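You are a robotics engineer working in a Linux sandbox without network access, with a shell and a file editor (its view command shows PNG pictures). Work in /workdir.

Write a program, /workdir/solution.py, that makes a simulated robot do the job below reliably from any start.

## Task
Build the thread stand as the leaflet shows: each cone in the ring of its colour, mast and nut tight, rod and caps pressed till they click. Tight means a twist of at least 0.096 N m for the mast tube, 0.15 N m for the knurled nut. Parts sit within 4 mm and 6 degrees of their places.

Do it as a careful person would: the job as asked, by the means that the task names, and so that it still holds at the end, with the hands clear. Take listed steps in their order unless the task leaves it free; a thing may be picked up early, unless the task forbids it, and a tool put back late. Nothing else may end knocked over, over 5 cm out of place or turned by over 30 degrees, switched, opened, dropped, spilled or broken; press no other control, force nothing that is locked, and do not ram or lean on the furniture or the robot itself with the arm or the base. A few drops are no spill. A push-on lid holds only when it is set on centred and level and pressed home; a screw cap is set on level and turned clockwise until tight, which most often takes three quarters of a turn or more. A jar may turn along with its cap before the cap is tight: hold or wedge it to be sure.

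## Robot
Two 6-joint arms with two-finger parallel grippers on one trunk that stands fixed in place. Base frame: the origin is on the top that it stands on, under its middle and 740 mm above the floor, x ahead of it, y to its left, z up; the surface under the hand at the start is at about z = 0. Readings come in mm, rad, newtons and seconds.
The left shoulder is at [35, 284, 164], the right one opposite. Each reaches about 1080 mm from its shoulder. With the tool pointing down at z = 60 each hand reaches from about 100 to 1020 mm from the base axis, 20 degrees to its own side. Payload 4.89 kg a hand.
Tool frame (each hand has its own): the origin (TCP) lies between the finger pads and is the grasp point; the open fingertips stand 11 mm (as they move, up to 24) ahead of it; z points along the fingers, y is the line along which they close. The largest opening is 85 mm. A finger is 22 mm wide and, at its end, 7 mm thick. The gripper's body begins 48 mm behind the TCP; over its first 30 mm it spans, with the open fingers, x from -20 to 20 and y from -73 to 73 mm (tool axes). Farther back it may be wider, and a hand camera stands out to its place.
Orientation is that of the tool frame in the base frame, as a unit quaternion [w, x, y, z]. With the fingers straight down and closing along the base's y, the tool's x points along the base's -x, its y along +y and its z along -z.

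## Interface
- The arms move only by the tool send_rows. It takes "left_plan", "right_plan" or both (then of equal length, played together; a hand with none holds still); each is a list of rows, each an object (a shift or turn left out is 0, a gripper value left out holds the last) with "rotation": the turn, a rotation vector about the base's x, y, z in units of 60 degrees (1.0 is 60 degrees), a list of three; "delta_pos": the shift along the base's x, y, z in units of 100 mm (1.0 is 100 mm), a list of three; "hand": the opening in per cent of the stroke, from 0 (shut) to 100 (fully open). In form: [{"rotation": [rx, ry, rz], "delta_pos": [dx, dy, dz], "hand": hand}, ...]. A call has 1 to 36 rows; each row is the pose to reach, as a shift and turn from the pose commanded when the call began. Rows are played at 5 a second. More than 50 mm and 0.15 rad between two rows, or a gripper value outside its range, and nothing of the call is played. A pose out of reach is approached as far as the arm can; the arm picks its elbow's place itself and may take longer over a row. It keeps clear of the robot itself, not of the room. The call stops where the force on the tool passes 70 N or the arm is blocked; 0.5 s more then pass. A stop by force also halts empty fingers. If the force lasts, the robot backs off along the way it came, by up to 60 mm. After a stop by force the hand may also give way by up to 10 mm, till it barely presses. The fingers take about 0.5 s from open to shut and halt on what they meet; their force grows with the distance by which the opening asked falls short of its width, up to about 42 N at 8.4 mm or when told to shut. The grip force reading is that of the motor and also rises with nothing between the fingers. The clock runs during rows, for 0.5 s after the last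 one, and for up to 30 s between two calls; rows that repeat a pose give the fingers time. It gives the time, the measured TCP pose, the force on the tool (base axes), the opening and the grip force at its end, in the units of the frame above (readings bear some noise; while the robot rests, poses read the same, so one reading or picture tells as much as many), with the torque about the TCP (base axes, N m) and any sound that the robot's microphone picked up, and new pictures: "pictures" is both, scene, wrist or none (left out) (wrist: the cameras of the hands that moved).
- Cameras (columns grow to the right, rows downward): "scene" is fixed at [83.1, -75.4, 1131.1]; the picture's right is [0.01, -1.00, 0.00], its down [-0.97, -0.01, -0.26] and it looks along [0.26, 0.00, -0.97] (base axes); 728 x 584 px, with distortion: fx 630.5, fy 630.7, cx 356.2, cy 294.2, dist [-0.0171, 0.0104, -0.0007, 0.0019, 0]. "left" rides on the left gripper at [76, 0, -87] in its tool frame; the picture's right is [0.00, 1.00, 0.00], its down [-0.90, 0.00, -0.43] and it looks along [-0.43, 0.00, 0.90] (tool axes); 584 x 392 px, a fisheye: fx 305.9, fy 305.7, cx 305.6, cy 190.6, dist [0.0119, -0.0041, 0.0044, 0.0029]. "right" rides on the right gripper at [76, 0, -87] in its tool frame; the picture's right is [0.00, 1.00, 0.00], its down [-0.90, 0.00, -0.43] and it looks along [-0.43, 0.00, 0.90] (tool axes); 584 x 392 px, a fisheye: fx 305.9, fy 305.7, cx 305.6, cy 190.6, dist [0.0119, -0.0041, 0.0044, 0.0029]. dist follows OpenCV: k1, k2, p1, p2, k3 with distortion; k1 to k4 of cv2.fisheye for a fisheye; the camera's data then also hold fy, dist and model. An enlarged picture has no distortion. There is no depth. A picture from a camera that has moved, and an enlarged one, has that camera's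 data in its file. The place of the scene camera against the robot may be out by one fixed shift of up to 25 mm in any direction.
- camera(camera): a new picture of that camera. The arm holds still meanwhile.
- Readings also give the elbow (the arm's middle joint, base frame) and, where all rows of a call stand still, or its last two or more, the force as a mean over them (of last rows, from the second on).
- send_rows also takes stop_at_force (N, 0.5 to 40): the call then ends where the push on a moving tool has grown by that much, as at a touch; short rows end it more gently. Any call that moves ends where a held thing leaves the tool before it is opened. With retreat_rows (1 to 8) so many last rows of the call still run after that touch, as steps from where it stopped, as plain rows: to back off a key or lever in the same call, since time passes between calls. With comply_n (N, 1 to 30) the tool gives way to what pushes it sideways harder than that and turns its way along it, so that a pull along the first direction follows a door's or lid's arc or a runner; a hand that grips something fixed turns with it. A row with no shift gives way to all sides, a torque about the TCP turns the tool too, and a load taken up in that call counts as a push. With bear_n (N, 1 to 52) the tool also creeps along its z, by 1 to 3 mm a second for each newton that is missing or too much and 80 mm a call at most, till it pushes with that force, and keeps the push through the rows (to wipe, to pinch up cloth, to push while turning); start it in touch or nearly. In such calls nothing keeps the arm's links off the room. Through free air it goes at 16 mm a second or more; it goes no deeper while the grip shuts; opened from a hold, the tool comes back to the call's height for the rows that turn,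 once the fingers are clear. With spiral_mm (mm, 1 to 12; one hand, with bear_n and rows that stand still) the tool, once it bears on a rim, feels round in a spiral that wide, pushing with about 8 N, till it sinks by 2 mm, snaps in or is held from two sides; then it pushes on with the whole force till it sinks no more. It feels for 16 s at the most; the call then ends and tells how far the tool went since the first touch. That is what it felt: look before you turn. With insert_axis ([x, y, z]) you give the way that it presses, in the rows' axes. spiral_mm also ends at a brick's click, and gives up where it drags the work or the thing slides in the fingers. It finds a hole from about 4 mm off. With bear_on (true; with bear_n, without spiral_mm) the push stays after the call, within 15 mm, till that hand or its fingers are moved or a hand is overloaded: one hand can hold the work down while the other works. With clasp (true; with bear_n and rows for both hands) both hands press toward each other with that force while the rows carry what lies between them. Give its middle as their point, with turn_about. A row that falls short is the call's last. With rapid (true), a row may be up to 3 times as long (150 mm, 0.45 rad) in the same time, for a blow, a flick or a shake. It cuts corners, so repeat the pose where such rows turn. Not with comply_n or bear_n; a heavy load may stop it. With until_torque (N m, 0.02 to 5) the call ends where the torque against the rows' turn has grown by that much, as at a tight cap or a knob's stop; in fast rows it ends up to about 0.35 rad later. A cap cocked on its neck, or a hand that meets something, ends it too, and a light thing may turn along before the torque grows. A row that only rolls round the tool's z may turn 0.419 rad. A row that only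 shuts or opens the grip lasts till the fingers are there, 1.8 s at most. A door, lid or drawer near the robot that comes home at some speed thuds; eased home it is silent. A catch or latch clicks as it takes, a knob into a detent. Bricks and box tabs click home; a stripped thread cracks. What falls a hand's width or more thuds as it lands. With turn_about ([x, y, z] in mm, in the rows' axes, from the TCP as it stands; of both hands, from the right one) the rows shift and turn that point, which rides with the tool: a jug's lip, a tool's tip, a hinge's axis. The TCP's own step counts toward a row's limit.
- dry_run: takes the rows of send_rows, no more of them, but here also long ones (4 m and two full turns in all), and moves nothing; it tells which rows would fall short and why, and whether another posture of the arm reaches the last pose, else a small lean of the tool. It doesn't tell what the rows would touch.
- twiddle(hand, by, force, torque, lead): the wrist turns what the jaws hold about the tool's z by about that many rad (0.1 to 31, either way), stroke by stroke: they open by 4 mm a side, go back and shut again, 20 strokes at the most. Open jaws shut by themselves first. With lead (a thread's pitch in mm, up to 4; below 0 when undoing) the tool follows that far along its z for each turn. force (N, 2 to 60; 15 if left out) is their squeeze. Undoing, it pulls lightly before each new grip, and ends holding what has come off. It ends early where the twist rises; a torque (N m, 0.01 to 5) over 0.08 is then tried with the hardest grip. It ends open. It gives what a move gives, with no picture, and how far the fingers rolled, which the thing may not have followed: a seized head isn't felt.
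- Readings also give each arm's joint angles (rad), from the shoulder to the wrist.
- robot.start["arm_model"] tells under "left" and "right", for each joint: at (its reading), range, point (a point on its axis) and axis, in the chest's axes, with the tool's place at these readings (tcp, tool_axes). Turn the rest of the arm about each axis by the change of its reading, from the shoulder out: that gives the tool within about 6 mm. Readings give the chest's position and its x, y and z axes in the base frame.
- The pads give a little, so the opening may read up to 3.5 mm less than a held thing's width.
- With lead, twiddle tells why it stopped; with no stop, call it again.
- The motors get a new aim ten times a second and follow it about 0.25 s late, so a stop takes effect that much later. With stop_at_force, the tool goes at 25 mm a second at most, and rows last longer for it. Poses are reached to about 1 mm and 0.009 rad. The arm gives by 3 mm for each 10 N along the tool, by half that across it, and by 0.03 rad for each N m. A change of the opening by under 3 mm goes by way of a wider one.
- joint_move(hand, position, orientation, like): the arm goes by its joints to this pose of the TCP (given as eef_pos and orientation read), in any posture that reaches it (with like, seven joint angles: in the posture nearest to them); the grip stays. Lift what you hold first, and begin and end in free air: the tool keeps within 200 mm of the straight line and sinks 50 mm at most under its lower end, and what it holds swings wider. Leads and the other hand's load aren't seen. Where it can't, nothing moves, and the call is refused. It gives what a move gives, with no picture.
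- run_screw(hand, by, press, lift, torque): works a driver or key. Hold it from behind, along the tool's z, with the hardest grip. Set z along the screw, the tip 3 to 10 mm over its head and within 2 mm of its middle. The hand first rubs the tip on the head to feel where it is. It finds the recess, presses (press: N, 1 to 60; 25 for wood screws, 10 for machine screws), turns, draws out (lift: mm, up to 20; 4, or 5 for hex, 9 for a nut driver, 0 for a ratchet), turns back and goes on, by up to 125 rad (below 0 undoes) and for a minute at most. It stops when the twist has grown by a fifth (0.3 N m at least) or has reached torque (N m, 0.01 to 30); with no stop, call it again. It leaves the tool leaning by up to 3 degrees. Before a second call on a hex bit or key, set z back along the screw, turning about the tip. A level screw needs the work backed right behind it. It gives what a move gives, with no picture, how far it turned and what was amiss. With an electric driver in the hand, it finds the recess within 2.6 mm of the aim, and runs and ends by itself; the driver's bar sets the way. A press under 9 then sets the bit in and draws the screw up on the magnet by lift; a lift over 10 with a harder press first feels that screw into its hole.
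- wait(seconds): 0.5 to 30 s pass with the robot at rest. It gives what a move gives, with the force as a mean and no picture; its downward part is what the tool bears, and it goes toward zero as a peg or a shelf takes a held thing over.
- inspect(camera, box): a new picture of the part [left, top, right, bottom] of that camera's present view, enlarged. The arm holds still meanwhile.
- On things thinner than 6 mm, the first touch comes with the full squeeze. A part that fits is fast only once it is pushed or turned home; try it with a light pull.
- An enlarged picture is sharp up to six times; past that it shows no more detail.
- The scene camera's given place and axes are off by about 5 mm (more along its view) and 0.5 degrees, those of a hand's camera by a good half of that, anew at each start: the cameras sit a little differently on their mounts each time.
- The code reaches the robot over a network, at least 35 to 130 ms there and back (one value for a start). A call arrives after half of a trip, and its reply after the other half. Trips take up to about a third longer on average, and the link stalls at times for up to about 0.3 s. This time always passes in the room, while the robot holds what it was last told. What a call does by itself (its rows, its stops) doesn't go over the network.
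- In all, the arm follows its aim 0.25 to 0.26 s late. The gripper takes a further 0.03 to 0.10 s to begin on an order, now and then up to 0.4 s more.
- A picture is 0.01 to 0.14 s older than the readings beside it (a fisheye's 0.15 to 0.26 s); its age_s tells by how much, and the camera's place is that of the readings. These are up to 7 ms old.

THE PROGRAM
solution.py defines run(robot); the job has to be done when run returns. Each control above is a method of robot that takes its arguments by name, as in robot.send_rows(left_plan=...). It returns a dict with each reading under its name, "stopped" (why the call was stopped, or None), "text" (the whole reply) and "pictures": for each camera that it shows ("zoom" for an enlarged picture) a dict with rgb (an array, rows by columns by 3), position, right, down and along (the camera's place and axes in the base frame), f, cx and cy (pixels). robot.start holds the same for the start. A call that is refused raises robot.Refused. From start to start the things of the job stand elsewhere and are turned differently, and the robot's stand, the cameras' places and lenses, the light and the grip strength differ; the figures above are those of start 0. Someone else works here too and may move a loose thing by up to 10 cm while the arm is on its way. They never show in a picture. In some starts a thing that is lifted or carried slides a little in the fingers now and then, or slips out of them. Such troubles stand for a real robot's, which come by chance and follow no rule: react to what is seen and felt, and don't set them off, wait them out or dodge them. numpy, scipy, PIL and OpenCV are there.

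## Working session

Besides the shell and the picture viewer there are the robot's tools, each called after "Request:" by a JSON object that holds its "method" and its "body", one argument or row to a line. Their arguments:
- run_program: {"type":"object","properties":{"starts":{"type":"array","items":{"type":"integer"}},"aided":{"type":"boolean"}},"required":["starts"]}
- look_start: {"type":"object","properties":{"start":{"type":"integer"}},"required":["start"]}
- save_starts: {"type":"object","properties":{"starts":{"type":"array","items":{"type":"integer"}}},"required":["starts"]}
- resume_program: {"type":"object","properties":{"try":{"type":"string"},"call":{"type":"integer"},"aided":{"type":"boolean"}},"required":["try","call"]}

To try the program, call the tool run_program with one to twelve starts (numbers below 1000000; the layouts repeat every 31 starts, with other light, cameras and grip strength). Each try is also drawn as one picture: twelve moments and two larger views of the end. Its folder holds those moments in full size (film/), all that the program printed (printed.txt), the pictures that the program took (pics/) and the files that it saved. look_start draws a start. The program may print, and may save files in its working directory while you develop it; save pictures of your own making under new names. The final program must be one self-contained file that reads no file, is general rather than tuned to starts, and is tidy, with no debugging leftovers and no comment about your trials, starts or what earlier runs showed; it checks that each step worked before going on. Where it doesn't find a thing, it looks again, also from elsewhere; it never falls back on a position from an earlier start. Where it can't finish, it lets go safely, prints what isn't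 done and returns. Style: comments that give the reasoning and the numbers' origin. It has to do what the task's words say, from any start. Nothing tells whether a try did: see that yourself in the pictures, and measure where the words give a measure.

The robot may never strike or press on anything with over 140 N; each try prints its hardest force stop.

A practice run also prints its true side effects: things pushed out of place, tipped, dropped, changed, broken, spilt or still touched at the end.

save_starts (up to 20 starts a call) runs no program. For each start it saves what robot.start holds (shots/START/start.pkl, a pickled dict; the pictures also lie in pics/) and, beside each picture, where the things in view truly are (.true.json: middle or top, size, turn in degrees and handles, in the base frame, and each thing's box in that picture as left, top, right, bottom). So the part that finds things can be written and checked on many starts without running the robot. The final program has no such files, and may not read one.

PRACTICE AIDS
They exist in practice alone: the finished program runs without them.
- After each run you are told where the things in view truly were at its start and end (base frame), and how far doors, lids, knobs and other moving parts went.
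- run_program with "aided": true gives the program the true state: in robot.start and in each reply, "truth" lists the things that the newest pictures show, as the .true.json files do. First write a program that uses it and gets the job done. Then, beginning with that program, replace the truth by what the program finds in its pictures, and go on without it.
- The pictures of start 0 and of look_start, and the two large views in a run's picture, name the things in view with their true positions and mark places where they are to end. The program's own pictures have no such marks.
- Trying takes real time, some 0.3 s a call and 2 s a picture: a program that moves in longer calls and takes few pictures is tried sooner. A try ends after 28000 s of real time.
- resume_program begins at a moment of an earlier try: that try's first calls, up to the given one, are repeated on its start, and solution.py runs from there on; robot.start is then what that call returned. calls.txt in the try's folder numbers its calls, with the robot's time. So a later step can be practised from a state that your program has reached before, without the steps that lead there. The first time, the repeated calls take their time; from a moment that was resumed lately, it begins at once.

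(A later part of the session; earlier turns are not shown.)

Request:
{"method": "run_program", "body": {
  "starts": [214,215,216,217,218,219,220,221,222,223,224,225]
}}

```text
start 214: the program ran to its end; ended at 1551 s after 969 calls; force stops 0; side effects: none; picture: runs/035_start214/film.png
truly, at the start (base frame, mm): thread stand base middle [268.0, 190.0, 71.0], turned -90.0 degrees; felt pad middle [356.0, 698.0, 6.0], turned -25.0 degrees; cone holder middle [422.0, 150.0, 19.0], turned 52.0 degrees; thread cone middle [299.0, 446.0, 58.0], turned 155.0 degrees; felt pad middle [355.0, 363.0, 14.0], turned 21.0 degrees; cone holder middle [203.0, -177.0, 27.0], turned -1.0 degrees; thread cone middle [188.0, 538.0, 58.0], turned -124.0 degrees; felt pad middle [204.0, 443.0, 14.0], turned -2.0 degrees; cone holder middle [365.0, -116.0, 27.0], turned -90.0 degrees; thread cone middle [233.0, 638.0, 54.0], turned -110.0 degrees; felt pad middle [113.0, 247.0, 6.0], turned 3.0 degrees; cone holder middle [450.0, -285.0, 19.0], turned -87.0 degrees; thread cone middle [425.0, 277.0, 50.0], turned 19.0 degrees; thread guide middle [383.0, -7.0, 16.0], turned 92.0 degrees; spool cap middle [93.0, -134.0, 9.0], turned 103.0 degrees; spool cap middle [274.0, -287.0, 9.0], turned -158.0 degrees
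truly, at the end (base frame, mm): thread stand base middle [268.0, 190.0, 71.0], turned -89.0 degrees; felt pad middle [315.0, 238.0, 22.0], turned -83.0 degrees; cone holder middle [220.0, 141.0, 47.0], turned 46.0 degrees; thread cone middle [315.0, 238.0, 78.0], turned 144.0 degrees; felt pad middle [219.0, 237.0, 22.0], turned -8.0 degrees; thread cone middle [317.0, 142.0, 78.0], turned 126.0 degrees; felt pad middle [317.0, 142.0, 22.0], turned -49.0 degrees; cone holder middle [219.0, 237.0, 47.0], turned -59.0 degrees; thread cone middle [220.0, 237.0, 78.0], turned 149.0 degrees; felt pad middle [220.0, 141.0, 22.0], turned 6.0 degrees; cone holder middle [316.0, 239.0, 47.0], turned -59.0 degrees; thread cone middle [220.0, 142.0, 78.0], turned 24.0 degrees; thread guide middle [268.0, 190.0, 245.0], turned 89.0 degrees; spool cap middle [220.0, 141.0, 138.0], turned 88.0 degrees; spool cap middle [316.0, 142.0, 138.0], turned -127.0 degrees; spool cap middle [219.0, 237.0, 138.0], turned -94.0 degrees
mast is in place
pad is in place
pad is in place
pad is in place
pad is in place
holder is in place
holder is in place
holder is in place
holder is in place
purple cone is in place
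red cone is in place
teal cone is in place
yellow cone is in place
cap is in place
cap is in place
cap is in place
cap is in place
rod is in place
guide is in place
nut is in place
The thread stand is built.

start 215: the program ran to its end; ended at 1381 s after 1035 calls; force stops 0; side effects: none; picture: runs/035_start215/film.png
truly, at the start (base frame, mm): thread stand base middle [331.0, 38.0, 71.0], turned -93.0 degrees; felt pad middle [186.0, 407.0, 14.0], turned 130.0 degrees; cone holder middle [481.0, -455.0, 19.0], turned -120.0 degrees; thread cone middle [600.0, 321.0, 50.0], turned 173.0 degrees; felt pad middle [160.0, 134.0, 6.0], turned 96.0 degrees; cone holder middle [225.0, -179.0, 27.0], turned 152.0 degrees; thread cone middle [415.0, 320.0, 58.0], turned 90.0 degrees; felt pad middle [403.0, 416.0, 14.0], turned -124.0 degrees; cone holder middle [64.0, -218.0, 19.0], turned 179.0 degrees; thread cone middle [257.0, 196.0, 58.0], turned -73.0 degrees; felt pad middle [211.0, 289.0, 14.0], turned 7.0 degrees; cone holder middle [210.0, -404.0, 27.0], turned 54.0 degrees; thread cone middle [115.0, 240.0, 50.0], turned -84.0 degrees; thread guide middle [397.0, -188.0, 16.0], turned 90.0 degrees; spool cap middle [296.0, -163.0, 17.0], turned 1.0 degrees; spool cap middle [372.0, -315.0, 17.0], turned 2.0 degrees
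truly, at the end (base frame, mm): thread stand base middle [332.0, 38.0, 71.0], turned -93.0 degrees; felt pad middle [377.0, -12.0, 22.0], turned 58.0 degrees; thread cone middle [382.0, 83.0, 78.0], turned 141.0 degrees; felt pad middle [280.0, -7.0, 22.0], turned 85.0 degrees; thread cone middle [377.0, -13.0, 78.0], turned 54.0 degrees; felt pad middle [287.0, 89.0, 22.0], turned 171.0 degrees; cone holder middle [377.0, -12.0, 47.0], turned 85.0 degrees; thread cone middle [286.0, 88.0, 78.0], turned -79.0 degrees; felt pad middle [381.0, 84.0, 22.0], turned 20.0 degrees; thread cone middle [280.0, -8.0, 78.0], turned -111.0 degrees; thread guide middle [397.0, -188.0, 16.0], turned 90.0 degrees; spool cap middle [281.0, -7.0, 138.0], turned 13.0 degrees; spool cap middle [377.0, -12.0, 138.0], turned 43.0 degrees; spool cap middle [286.0, 89.0, 138.0], turned 58.0 degrees; spool cap middle [382.0, 84.0, 138.0], turned -125.0 degrees; mast tube middle [332.0, 38.0, 91.0], turned 153.0 degrees
mast is in place
pad is in place
pad is in place
pad is in place
pad is in place
setback: the pad is no longer where it was
holder is in place
holder is in place
holder is in place
holder is in place
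yellow cone is in place
red cone is in place
teal cone is in place
purple cone is in place
cap is in place
cap is in place
cap is in place
cap is in place
setback: the rod went down beside its pin
setback: the rod is not to be made out in the fingers
setback: the rod is not to be made out in the fingers
setback: the rod is not to be made out in the fingers
setback: the rod is not to be made out in the fingers
setback: the rod is not to be made out in the fingers
setback: the rod is not to be made out in the fingers
setback: the rod is not to be made out in the fingers
setback: the rod is not to be made out in the fingers
setback: the rod is not to be made out in the fingers
setback: the rod is not to be made out in the fingers
setback: the rod is not to be made out in the fingers
Stopped: twelve attempts failed. Not in place: rod, guide, nut
setback: there is no room to set the rod down

start 216: the program ran to its end; ended at 1704 s after 1089 calls; force stops 0; side effects: none; picture: runs/035_start216/film.png
truly, at the start (base frame, mm): thread stand base middle [367.0, 142.0, 71.0], turned -97.0 degrees; felt pad middle [602.0, 525.0, 6.0], turned -172.0 degrees; cone holder middle [90.0, -166.0, 19.0], turned 11.0 degrees; thread cone middle [501.0, 446.0, 58.0], turned -14.0 degrees; felt pad middle [196.0, 129.0, 6.0], turned 141.0 degrees; cone holder middle [305.0, -25.0, 27.0], turned 160.0 degrees; thread cone middle [182.0, 606.0, 50.0], turned 32.0 degrees; felt pad middle [280.0, 578.0, 11.0], turned 174.0 degrees; cone holder middle [629.0, -117.0, 19.0], turned 99.0 degrees; thread cone middle [262.0, 381.0, 58.0], turned -14.0 degrees; felt pad middle [381.0, 378.0, 14.0], turned -45.0 degrees; cone holder middle [166.0, -284.0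, 19.0], turned 107.0 degrees; thread cone middle [404.0, 522.0, 58.0], turned 169.0 degrees; thread guide middle [454.0, -43.0, 16.0], turned 7.0 degrees; spool cap middle [175.0, -13.0, 9.0], turned -74.0 degrees; spool cap middle [278.0, -199.0, 17.0], turned 137.0 degrees
truly, at the end (base frame, mm): thread stand base middle [367.0, 142.0, 71.0], turned -97.0 degrees; felt pad middle [326.0, 196.0, 22.0], turned 57.0 degrees; cone holder middle [420.0, 182.0, 47.0], turned -7.0 degrees; thread cone middle [420.0, 183.0, 78.0], turned -45.0 degrees; felt pad middle [408.0, 88.0, 22.0], turned 103.0 degrees; cone holder middle [408.0, 88.0, 47.0], turned 173.0 degrees; thread cone middle [408.0, 89.0, 78.0], turned -93.0 degrees; felt pad middle [313.0, 101.0, 22.0], turned 152.0 degrees; cone holder middle [313.0, 101.0, 47.0], turned 127.0 degrees; thread cone middle [325.0, 196.0, 78.0], turned -48.0 degrees; felt pad middle [420.0, 183.0, 22.0], turned -65.0 degrees; thread cone middle [313.0, 100.0, 78.0], turned 84.0 degrees; thread guide middle [367.0, 141.0, 245.0], turned -7.0 degrees; spool cap middle [313.0, 100.0, 138.0], turned -59.0 degrees; spool cap middle [421.0, 183.0, 138.0], turned 161.0 degrees; spool cap middle [326.0, 196.0, 138.0], turned -142.0 degrees
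mast is in place
setback: the fingers shut to 48 mm, not on the pad
pad is in place
setback: the pad slipped out of the fingers
setback: the pad is no longer where it was
pad is in place
pad is in place
setback: the pad is no longer where it was
pad is in place
holder is in place
holder is in place
holder is in place
holder is in place
red cone is in place
purple cone is in place
teal cone is in place
yellow cone is in place
cap is in place
cap is in place
cap is in place
cap is in place
setback: the rod went down beside its pin
setback: the rod sticks 5 mm short of its seat
rod is in place
guide is in place
nut is in place
The thread stand is built.

start 217: the program ran to its end; ended at 1486 s after 962 calls; force stops 0; side effects: none; picture: runs/035_start217/film.png
truly, at the start (base frame, mm): thread stand base middle [367.0, -70.0, 71.0], turned -90.0 degrees; felt pad middle [509.0, 398.0, 6.0], turned 0.0 degrees; cone holder middle [525.0, -490.0, 24.0], turned -9.0 degrees; thread cone middle [134.0, 179.0, 23.0], turned 58.0 degrees; felt pad middle [374.0, 84.0, 14.0], turned -16.0 degrees; cone holder middle [156.0, -302.0, 19.0], turned 66.0 degrees; thread cone middle [472.0, 142.0, 58.0], turned 77.0 degrees; felt pad middle [382.0, 423.0, 6.0], turned -98.0 degrees; cone holder middle [395.0, -410.0, 27.0], turned -30.0 degrees; thread cone middle [347.0, 234.0, 58.0], turned 60.0 degrees; felt pad middle [175.0, 349.0, 6.0], turned -121.0 degrees; cone holder middle [308.0, -303.0, 27.0], turned 83.0 degrees; thread cone middle [647.0, 213.0, 50.0], turned 88.0 degrees; thread guide middle [135.0, -163.0, 8.0], turned -74.0 degrees; spool cap middle [223.0, -51.0, 9.0], turned -23.0 degrees; spool cap middle [480.0, -572.0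, 9.0], turned 60.0 degrees
truly, at the end (base frame, mm): thread stand base middle [366.0, -70.0, 71.0], turned -90.0 degrees; felt pad middle [318.0, -22.0, 22.0], turned -48.0 degrees; cone holder middle [414.0, -23.0, 47.0], turned 47.0 degrees; thread cone middle [413.0, -24.0, 78.0], turned -124.0 degrees; felt pad middle [415.0, -22.0, 22.0], turned -27.0 degrees; thread cone middle [415.0, -119.0, 78.0], turned 54.0 degrees; felt pad middle [319.0, -118.0, 22.0], turned 168.0 degrees; thread cone middle [318.0, -23.0, 78.0], turned 29.0 degrees; felt pad middle [414.0, -118.0, 22.0], turned -124.0 degrees; cone holder middle [319.0, -119.0, 47.0], turned 105.0 degrees; thread cone middle [320.0, -120.0, 78.0], turned 46.0 degrees; thread guide middle [366.0, -70.0, 245.0], turned -91.0 degrees; spool cap middle [319.0, -22.0, 138.0], turned -8.0 degrees; spool cap middle [415.0, -22.0, 138.0], turned 124.0 degrees; spool cap middle [414.0, -118.0, 138.0], turned -28.0 degrees; spool cap middle [318.0, -118.0, 138.0], turned -47.0 degrees
mast is in place
pad is in place
pad is in place
pad is in place
pad is in place
holder is in place
holder is in place
holder is in place
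holder is in place
purple cone is in place
yellow cone is in place
teal cone is in place
red cone is in place
cap is in place
cap is in place
cap is in place
cap is in place
rod is in place
guide is in place
nut is in place
The thread stand is built.

start 218: the program ran to its end; ended at 1484 s after 937 calls; force stops 0; side effects: none; picture: runs/035_start218/film.png
truly, at the start (base frame, mm): thread stand base middle [402.0, -149.0, 71.0], turned -177.0 degrees; felt pad middle [248.0, 333.0, 6.0], turned 106.0 degrees; cone holder middle [223.0, -162.0, 19.0], turned -164.0 degrees; thread cone middle [391.0, 0.0, 58.0], turned -14.0 degrees; felt pad middle [159.0, 158.0, 6.0], turned 74.0 degrees; cone holder middle [403.0, -284.0, 19.0], turned -3.0 degrees; thread cone middle [575.0, 96.0, 50.0], turned -84.0 degrees; felt pad middle [647.0, 238.0, 6.0], turned -52.0 degrees; cone holder middle [404.0, -686.0, 19.0], turned -104.0 degrees; thread cone middle [346.0, 338.0, 50.0], turned -114.0 degrees; felt pad middle [112.0, -97.0, 6.0], turned 84.0 degrees; cone holder middle [222.0, -697.0, 19.0], turned 111.0 degrees; thread cone middle [267.0, 47.0, 58.0], turned 81.0 degrees; thread guide middle [447.0, -388.0, 16.0], turned 90.0 degrees; spool cap middle [134.0, -536.0, 9.0], turned 94.0 degrees; spool cap middle [216.0, -233.0, 9.0], turned -15.0 degrees
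truly, at the end (base frame, mm): thread stand base middle [401.0, -149.0, 71.0], turned -177.0 degrees; felt pad middle [356.0, -200.0, 22.0], turned -40.0 degrees; cone holder middle [356.0, -199.0, 47.0], turned -177.0 degrees; thread cone middle [451.0, -194.0, 78.0], turned -41.0 degrees; felt pad middle [350.0, -103.0, 22.0], turned 62.0 degrees; cone holder middle [452.0, -194.0, 47.0], turned -11.0 degrees; thread cone middle [356.0, -199.0, 78.0], turned -124.0 degrees; felt pad middle [446.0, -98.0, 22.0], turned -78.0 degrees; thread cone middle [445.0, -98.0, 78.0], turned -162.0 degrees; felt pad middle [452.0, -193.0, 22.0], turned 43.0 degrees; thread cone middle [351.0, -105.0, 78.0], turned 77.0 degrees; thread guide middle [401.0, -148.0, 245.0], turned 93.0 degrees; spool cap middle [452.0, -194.0, 138.0], turned -152.0 degrees; spool cap middle [356.0, -199.0, 138.0], turned -12.0 degrees; spool cap middle [446.0, -98.0, 138.0], turned 107.0 degrees; spool cap middle [350.0, -104.0, 138.0], turned -171.0 degrees
setback: the mast slipped out of the fingers
mast is in place
pad is in place
pad is in place
pad is in place
pad is in place
holder is in place
holder is in place
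holder is in place
holder is in place
red cone is in place
teal cone is in place
purple cone is in place
yellow cone is in place
cap is in place
cap is in place
cap is in place
cap is in place
rod is in place
guide is in place
nut is in place
The thread stand is built.

start 219: the program ran to its end; ended at 1362 s after 1010 calls; force stops 0; side effects: none; picture: runs/035_start219/film.png
truly, at the start (base frame, mm): thread stand base middle [402.0, 148.0, 71.0], turned -80.0 degrees; felt pad middle [343.0, 326.0, 14.0], turned 168.0 degrees; cone holder middle [612.0, -202.0, 19.0], turned -126.0 degrees; thread cone middle [345.0, 421.0, 58.0], turned -68.0 degrees; felt pad middle [215.0, 168.0, 6.0], turned -173.0 degrees; cone holder middle [278.0, -200.0, 27.0], turned -45.0 degrees; thread cone middle [551.0, 524.0, 50.0], turned -135.0 degrees; felt pad middle [194.0, 328.0, 14.0], turned -79.0 degrees; cone holder middle [395.0, -179.0, 27.0], turned -150.0 degrees; thread cone middle [312.0, 511.0, 58.0], turned -25.0 degrees; felt pad middle [454.0, 329.0, 14.0], turned -12.0 degrees; cone holder middle [262.0, -6.0, 25.0], turned -148.0 degrees; thread cone middle [228.0, 244.0, 54.0], turned 87.0 degrees; thread guide middle [447.0, -41.0, 16.0], turned -10.0 degrees; spool cap middle [276.0, -285.0, 17.0], turned -143.0 degrees; spool cap middle [336.0, -49.0, 17.0], turned -171.0 degrees
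truly, at the end (base frame, mm): thread stand base middle [401.0, 148.0, 71.0], turned -80.0 degrees; felt pad middle [440.0, 204.0, 22.0], turned 148.0 degrees; cone holder middle [345.0, 187.0, 47.0], turned -80.0 degrees; thread cone middle [439.0, 205.0, 78.0], turned -91.0 degrees; felt pad middle [363.0, 92.0, 22.0], turned -178.0 degrees; thread cone middle [459.0, 109.0, 78.0], turned 176.0 degrees; felt pad middle [456.0, 109.0, 22.0], turned -130.0 degrees; cone holder middle [458.0, 110.0, 47.0], turned -140.0 degrees; thread cone middle [346.0, 187.0, 78.0], turned -103.0 degrees; felt pad middle [345.0, 187.0, 22.0], turned -63.0 degrees; cone holder middle [362.0, 93.0, 47.0], turned -153.0 degrees; thread cone middle [362.0, 93.0, 78.0], turned 71.0 degrees; thread guide middle [447.0, -41.0, 16.0], turned -10.0 degrees; spool cap middle [457.0, 110.0, 138.0], turned -102.0 degrees; spool cap middle [363.0, 93.0, 138.0], turned -159.0 degrees; spool cap middle [440.0, 204.0, 138.0], turned -51.0 degrees
mast is in place
pad is in place
pad is in place
pad is in place
pad is in place
holder is in place
holder is in place
holder is in place
holder is in place
red cone is in place
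teal cone is in place
yellow cone is in place
purple cone is in place
cap is in place
cap is in place
cap is in place
cap is in place
setback: the rod went down beside its pin
setback: the rod went down beside its pin
setback: the rod is not to be made out in the fingers
setback: the rod is not to be made out in the fingers
setback: the rod is not to be made out in the fingers
setback: the rod is not to be made out in the fingers
setback: the rod is not to be made out in the fingers
setback: the rod is not to be made out in the fingers
setback: the rod is not to be made out in the fingers
setback: the rod is not to be made out in the fingers
setback: the rod is not to be made out in the fingers
setback: the rod is not to be made out in the fingers
Stopped: twelve attempts failed. Not in place: rod, guide, nut
setback: there is no room to set the rod down
setback: there is no room to set the rod down
setback: there is no room to set the rod down

start 220: the program ran to its end; ended at 1398 s after 920 calls; force stops 0; side effects: none; picture: runs/035_start220/film.png
truly, at the start (base frame, mm): thread stand base middle [402.0, 142.0, 71.0], turned -97.0 degrees; felt pad middle [609.0, 507.0, 6.0], turned -152.0 degrees; cone holder middle [561.0, -135.0, 19.0], turned -77.0 degrees; thread cone middle [318.0, 661.0, 50.0], turned -171.0 degrees; felt pad middle [211.0, 413.0, 12.0], turned 64.0 degrees; cone holder middle [309.0, -46.0, 27.0], turned -166.0 degrees; thread cone middle [463.0, 530.0, 58.0], turned 69.0 degrees; felt pad middle [438.0, 630.0, 6.0], turned -136.0 degrees; cone holder middle [478.0, -366.0, 19.0], turned -103.0 degrees; thread cone middle [322.0, 490.0, 58.0], turned -135.0 degrees; felt pad middle [503.0, 405.0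, 14.0], turned -145.0 degrees; cone holder middle [441.0, -29.0, 27.0], turned -121.0 degrees; thread cone middle [414.0, 302.0, 58.0], turned -120.0 degrees; thread guide middle [150.0, 37.0, 8.0], turned 89.0 degrees; spool cap middle [169.0, -248.0, 9.0], turned 85.0 degrees; spool cap middle [389.0, -301.0, 17.0], turned 28.0 degrees
truly, at the end (base frame, mm): thread stand base middle [402.0, 142.0, 71.0], turned -98.0 degrees; felt pad middle [456.0, 184.0, 22.0], turned 167.0 degrees; cone holder middle [360.0, 195.0, 47.0], turned -53.0 degrees; thread cone middle [456.0, 184.0, 78.0], turned 150.0 degrees; felt pad middle [348.0, 100.0, 22.0], turned -10.0 degrees; cone holder middle [349.0, 101.0, 47.0], turned -157.0 degrees; thread cone middle [443.0, 89.0, 78.0], turned 5.0 degrees; felt pad middle [443.0, 88.0, 22.0], turned 172.0 degrees; thread cone middle [361.0, 196.0, 78.0], turned 169.0 degrees; felt pad middle [360.0, 196.0, 22.0], turned -157.0 degrees; thread cone middle [350.0, 100.0, 78.0], turned -102.0 degrees; thread guide middle [402.0, 143.0, 245.0], turned 84.0 degrees; spool cap middle [361.0, 196.0, 138.0], turned 64.0 degrees; spool cap middle [456.0, 183.0, 138.0], turned 73.0 degrees; spool cap middle [348.0, 101.0, 138.0], turned 22.0 degrees; spool cap middle [443.0, 88.0, 138.0], turned 176.0 degrees
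mast is in place
pad is in place
pad is in place
pad is in place
pad is in place
holder is in place
holder is in place
holder is in place
holder is in place
setback: the purple cone sticks 5 mm short of its seat
purple cone is in place
yellow cone is in place
teal cone is in place
red cone is in place
cap is in place
cap is in place
cap is in place
cap is in place
setback: the rod slipped out of the fingers
rod is in place
guide is in place
nut is in place
The thread stand is built.

start 221: the program ran to its end; ended at 1371 s after 936 calls; force stops 0; side effects: none; picture: runs/035_start221/film.png
truly, at the start (base frame, mm): thread stand base middle [379.0, -157.0, 71.0], turned -10.0 degrees; felt pad middle [500.0, 336.0, 6.0], turned -50.0 degrees; cone holder middle [139.0, -525.0, 19.0], turned -160.0 degrees; thread cone middle [341.0, 105.0, 58.0], turned 58.0 degrees; felt pad middle [584.0, 201.0, 6.0], turned -80.0 degrees; cone holder middle [199.0, -137.0, 19.0], turned -6.0 degrees; thread cone middle [432.0, 147.0, 58.0], turned 108.0 degrees; felt pad middle [534.0, 104.0, 11.0], turned 36.0 degrees; cone holder middle [203.0, -223.0, 19.0], turned 123.0 degrees; thread cone middle [141.0, 272.0, 50.0], turned -13.0 degrees; felt pad middle [143.0, 159.0, 6.0], turned -83.0 degrees; cone holder middle [352.0, -408.0, 27.0], turned 84.0 degrees; thread cone middle [423.0, 27.0, 58.0], turned 9.0 degrees; thread guide middle [576.0, -484.0, 8.0], turned -81.0 degrees; spool cap middle [329.0, -651.0, 9.0], turned -175.0 degrees; spool cap middle [457.0, -617.0, 14.0], turned -69.0 degrees
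truly, at the end (base frame, mm): thread stand base middle [379.0, -157.0, 71.0], turned -10.0 degrees; felt pad middle [323.0, -196.0, 22.0], turned -84.0 degrees; cone holder middle [340.0, -102.0, 47.0], turned -40.0 degrees; thread cone middle [340.0, -101.0, 78.0], turned 50.0 degrees; felt pad middle [435.0, -118.0, 22.0], turned -101.0 degrees; cone holder middle [323.0, -195.0, 47.0], turned -27.0 degrees; thread cone middle [435.0, -119.0, 78.0], turned 80.0 degrees; felt pad middle [417.0, -213.0, 22.0], turned 3.0 degrees; cone holder middle [418.0, -212.0, 47.0], turned 110.0 degrees; thread cone middle [323.0, -195.0, 78.0], turned -64.0 degrees; felt pad middle [340.0, -101.0, 22.0], turned -90.0 degrees; thread cone middle [419.0, -213.0, 78.0], turned -16.0 degrees; thread guide middle [379.0, -157.0, 245.0], turned -11.0 degrees; spool cap middle [418.0, -213.0, 138.0], turned -101.0 degrees; spool cap middle [340.0, -101.0, 138.0], turned 12.0 degrees; spool cap middle [323.0, -196.0, 138.0], turned 177.0 degrees
setback: the yellow cone has moved between two pictures
setback: the yellow cone slipped out of the fingers
mast is in place
pad is in place
pad is in place
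pad is in place
pad is in place
holder is in place
holder is in place
holder is in place
holder is in place
yellow cone is in place
purple cone is in place
teal cone is in place
red cone is in place
cap is in place
cap is in place
cap is in place
cap is in place
rod is in place
guide is in place
nut is in place
The thread stand is built.

start 222: the program ran to its end; ended at 1460 s after 1062 calls; force stops 0; side effects: none; picture: runs/035_start222/film.png
truly, at the start (base frame, mm): thread stand base middle [393.0, 58.0, 71.0], turned -83.0 degrees; felt pad middle [275.0, 242.0, 14.0], turned 14.0 degrees; cone holder middle [333.0, -434.0, 19.0], turned 124.0 degrees; thread cone middle [400.0, 328.0, 58.0], turned 96.0 degrees; felt pad middle [161.0, 259.0, 6.0], turned -52.0 degrees; cone holder middle [223.0, -267.0, 27.0], turned -110.0 degrees; thread cone middle [465.0, 144.0, 39.0], turned -16.0 degrees; felt pad middle [213.0, 510.0, 12.0], turned 150.0 degrees; cone holder middle [604.0, -210.0, 19.0], turned 87.0 degrees; thread cone middle [591.0, 441.0, 50.0], turned -87.0 degrees; felt pad middle [231.0, 366.0, 14.0], turned -87.0 degrees; cone holder middle [570.0, -330.0, 19.0], turned -177.0 degrees; thread cone middle [357.0, 470.0, 58.0], turned 92.0 degrees; thread guide middle [447.0, -138.0, 16.0], turned 90.0 degrees; spool cap middle [209.0, 3.0, 9.0], turned -84.0 degrees; spool cap middle [427.0, -431.0, 9.0], turned 170.0 degrees
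truly, at the end (base frame, mm): thread stand base middle [393.0, 59.0, 71.0], turned -83.0 degrees; felt pad middle [340.0, 100.0, 22.0], turned -9.0 degrees; thread cone middle [435.0, 115.0, 78.0], turned 97.0 degrees; felt pad middle [351.0, 6.0, 22.0], turned -70.0 degrees; cone holder middle [435.0, 113.0, 47.0], turned -85.0 degrees; thread cone middle [446.0, 17.0, 78.0], turned -47.0 degrees; felt pad middle [435.0, 113.0, 22.0], turned 123.0 degrees; cone holder middle [446.0, 16.0, 47.0], turned 110.0 degrees; thread cone middle [339.0, 102.0, 78.0], turned -127.0 degrees; felt pad middle [446.0, 16.0, 22.0], turned -124.0 degrees; cone holder middle [351.0, 5.0, 47.0], turned -143.0 degrees; thread cone middle [351.0, 5.0, 78.0], turned 56.0 degrees; thread guide middle [447.0, -138.0, 16.0], turned 90.0 degrees; spool cap middle [351.0, 5.0, 138.0], turned -70.0 degrees; spool cap middle [446.0, 17.0, 138.0], turned -136.0 degrees; spool cap middle [435.0, 112.0, 138.0], turned 57.0 degrees
mast is in place
pad is in place
pad is in place
pad is in place
pad is in place
holder is in place
holder is in place
holder is in place
holder is in place
purple cone is in place
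yellow cone is in place
red cone is in place
teal cone is in place
cap is in place
cap is in place
cap is in place
cap is in place
setback: the rod went down beside its pin
setback: the rod went down beside its pin
setback: the rod is not to be made out in the fingers
setback: the rod is not to be made out in the fingers
setback: the rod is not to be made out in the fingers
setback: the rod is not to be made out in the fingers
setback: the rod is not to be made out in the fingers
setback: the rod is not to be made out in the fingers
setback: the rod is not to be made out in the fingers
setback: the rod is not to be made out in the fingers
setback: the rod is not to be made out in the fingers
setback: the rod does not go on its pin
Stopped: twelve attempts failed. Not in place: rod, guide, nut
setback: there is no room to set the rod down
setback: there is no room to set the rod down
setback: there is no room to set the rod down
setback: there is no room to set the rod down
setback: there is no room to set the rod down

start 223: the program ran to its end; ended at 1533 s after 961 calls; force stops 0; side effects: none; picture: runs/035_start223/film.png
truly, at the start (base frame, mm): thread stand base middle [223.0, 24.0, 71.0], turned -179.0 degrees; felt pad middle [640.0, 308.0, 6.0], turned 145.0 degrees; cone holder middle [210.0, 154.0, 19.0], turned -90.0 degrees; thread cone middle [251.0, 519.0, 50.0], turned -54.0 degrees; felt pad middle [344.0, 180.0, 14.0], turned 100.0 degrees; cone holder middle [390.0, -456.0, 19.0], turned 18.0 degrees; thread cone middle [271.0, 407.0, 58.0], turned 47.0 degrees; felt pad middle [186.0, 334.0, 6.0], turned 166.0 degrees; cone holder middle [404.0, -369.0, 27.0], turned -178.0 degrees; thread cone middle [408.0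, 387.0, 58.0], turned 167.0 degrees; felt pad middle [240.0, 254.0, 14.0], turned -87.0 degrees; cone holder middle [645.0, -271.0, 19.0], turned -51.0 degrees; thread cone middle [637.0, 444.0, 50.0], turned -171.0 degrees; thread guide middle [382.0, -252.0, 16.0], turned 96.0 degrees; spool cap middle [519.0, -237.0, 15.0], turned -153.0 degrees; spool cap middle [429.0, -142.0, 17.0], turned 68.0 degrees
truly, at the end (base frame, mm): thread stand base middle [223.0, 24.0, 71.0], turned -179.0 degrees; felt pad middle [176.0, -24.0, 22.0], turned 72.0 degrees; cone holder middle [176.0, 72.0, 47.0], turned -104.0 degrees; thread cone middle [271.0, -23.0, 78.0], turned -172.0 degrees; felt pad middle [271.0, 72.0, 22.0], turned 99.0 degrees; thread cone middle [176.0, -25.0, 78.0], turned 54.0 degrees; felt pad middle [176.0, 71.0, 22.0], turned -82.0 degrees; thread cone middle [272.0, 72.0, 78.0], turned 155.0 degrees; felt pad middle [272.0, -23.0, 22.0], turned -130.0 degrees; thread cone middle [176.0, 71.0, 78.0], turned 114.0 degrees; thread guide middle [223.0, 23.0, 245.0], turned -180.0 degrees; spool cap middle [271.0, 72.0, 138.0], turned -97.0 degrees; spool cap middle [272.0, -24.0, 138.0], turned 66.0 degrees; spool cap middle [175.0, 71.0, 138.0], turned -167.0 degrees; spool cap middle [176.0, -25.0, 138.0], turned -39.0 degrees; mast tube middle [223.0, 24.0, 91.0], turned 127.0 degrees
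mast is in place
pad is in place
pad is in place
setback: the pad is no longer where it was
pad is in place
pad is in place
holder is in place
holder is in place
holder is in place
holder is in place
teal cone is in place
purple cone is in place
yellow cone is in place
red cone is in place
cap is in place
cap is in place
cap is in place
cap is in place
rod is in place
guide is in place
nut is in place
The thread stand is built.

start 224: the program ran to its end; ended at 1747 s after 1093 calls; force stops 0; side effects: none; picture: runs/035_start224/film.png
truly, at the start (base frame, mm): thread stand base middle [335.0, -14.0, 71.0], turned -92.0 degrees; felt pad middle [32.0, 284.0, 6.0], turned 12.0 degrees; cone holder middle [219.0, -170.0, 27.0], turned 100.0 degrees; thread cone middle [490.0, 276.0, 54.0], turned 135.0 degrees; felt pad middle [347.0, 236.0, 14.0], turned -11.0 degrees; cone holder middle [253.0, -292.0, 27.0], turned -163.0 degrees; thread cone middle [232.0, 458.0, 50.0], turned 57.0 degrees; felt pad middle [153.0, 271.0, 10.0], turned -85.0 degrees; thread cone middle [380.0, 338.0, 58.0], turned -151.0 degrees; felt pad middle [371.0, 133.0, 14.0], turned 101.0 degrees; cone holder middle [295.0, -193.0, 27.0], turned 88.0 degrees; thread cone middle [177.0, 28.0, 50.0], turned 26.0 degrees; thread guide middle [399.0, -248.0, 16.0], turned 78.0 degrees; spool cap middle [162.0, -265.0, 14.0], turned 71.0 degrees; spool cap middle [328.0, -537.0, 9.0], turned -161.0 degrees; spool cap middle [232.0, -403.0, 17.0], turned 71.0 degrees
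truly, at the end (base frame, mm): thread stand base middle [335.0, -14.0, 71.0], turned -92.0 degrees; felt pad middle [284.0, -60.0, 22.0], turned 45.0 degrees; cone holder middle [380.0, -63.0, 47.0], turned 87.0 degrees; thread cone middle [384.0, 33.0, 78.0], turned 132.0 degrees; felt pad middle [384.0, 32.0, 22.0], turned -3.0 degrees; thread cone middle [379.0, -63.0, 78.0], turned -37.0 degrees; felt pad middle [381.0, -64.0, 22.0], turned -92.0 degrees; cone holder middle [289.0, 37.0, 47.0], turned -169.0 degrees; thread cone middle [288.0, 37.0, 78.0], turned 157.0 degrees; felt pad middle [288.0, 36.0, 22.0], turned 92.0 degrees; thread cone middle [284.0, -60.0, 78.0], turned -1.0 degrees; thread guide middle [334.0, -14.0, 245.0], turned 86.0 degrees; spool cap middle [380.0, -64.0, 138.0], turned 56.0 degrees; spool cap middle [289.0, 36.0, 138.0], turned -59.0 degrees; spool cap middle [385.0, 32.0, 138.0], turned 145.0 degrees; spool cap middle [285.0, -60.0, 138.0], turned 54.0 degrees
setback: the mast slipped out of the fingers
setback: the mast is not on its pin
mast is in place
pad is in place
setback: the fingers shut to 49 mm, not on the pad
pad is in place
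pad is in place
pad is in place
holder is in place
holder is in place
holder is in place
holder is in place
yellow cone is in place
purple cone is in place
red cone is in place
teal cone is in place
cap is in place
cap is in place
cap is in place
cap is in place
setback: the rod slipped out of the fingers
setback: the rod went down beside its pin
rod is in place
guide is in place
nut is in place
The thread stand is built.

start 225: the program ran to its end; ended at 1703 s after 1059 calls; force stops 0; side effects: none; picture: runs/035_start225/film.png
truly, at the start (base frame, mm): thread stand base middle [336.0, 63.0, 71.0], turned -90.0 degrees; felt pad middle [424.0, 228.0, 14.0], turned 65.0 degrees; cone holder middle [335.0, -239.0, 27.0], turned 172.0 degrees; thread cone middle [458.0, 523.0, 23.0], turned 159.0 degrees; felt pad middle [343.0, 509.0, 6.0], turned 4.0 degrees; cone holder middle [592.0, -394.0, 19.0], turned -83.0 degrees; thread cone middle [537.0, 408.0, 54.0], turned -91.0 degrees; felt pad middle [199.0, 219.0, 10.0], turned -88.0 degrees; cone holder middle [319.0, -453.0, 19.0], turned 154.0 degrees; thread cone middle [169.0, 314.0, 50.0], turned -61.0 degrees; felt pad middle [221.0, 547.0, 6.0], turned -61.0 degrees; cone holder middle [269.0, -92.0, 19.0], turned 56.0 degrees; thread cone middle [332.0, 232.0, 58.0], turned 72.0 degrees; thread guide middle [447.0, -188.0, 16.0], turned 90.0 degrees; spool cap middle [617.0, -314.0, 9.0], turned -53.0 degrees; spool cap middle [253.0, -320.0, 17.0], turned 153.0 degrees
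truly, at the end (base frame, mm): thread stand base middle [336.0, 63.0, 71.0], turned -90.0 degrees; felt pad middle [385.0, 111.0, 22.0], turned 64.0 degrees; thread cone middle [385.0, 111.0, 78.0], turned 39.0 degrees; felt pad middle [289.0, 112.0, 22.0], turned -63.0 degrees; thread cone middle [383.0, 16.0, 78.0], turned -140.0 degrees; felt pad middle [384.0, 14.0, 22.0], turned -101.0 degrees; thread cone middle [289.0, 112.0, 78.0], turned 31.0 degrees; felt pad middle [287.0, 15.0, 22.0], turned 178.0 degrees; cone holder middle [288.0, 15.0, 47.0], turned 59.0 degrees; thread cone middle [288.0, 15.0, 78.0], turned 70.0 degrees; thread guide middle [336.0, 64.0, 245.0], turned 89.0 degrees; spool cap middle [288.0, 111.0, 138.0], turned 7.0 degrees; spool cap middle [384.0, 111.0, 138.0], turned -146.0 degrees; spool cap middle [288.0, 15.0, 138.0], turned -149.0 degrees; spool cap middle [384.0, 15.0, 138.0], turned -32.0 degrees; mast tube middle [336.0, 63.0, 91.0], turned 153.0 degrees
mast is in place
pad is in place
pad is in place
pad is in place
pad is in place
holder is in place
holder is in place
holder is in place
holder is in place
purple cone is in place
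teal cone is in place
setback: the yellow cone slipped out of the fingers
yellow cone is in place
setback: the red cone slipped out of the fingers
red cone is in place
cap is in place
cap is in place
cap is in place
cap is in place
setback: the cap is no longer where it was
rod is in place
guide is in place
nut is in place
The thread stand is built.
```

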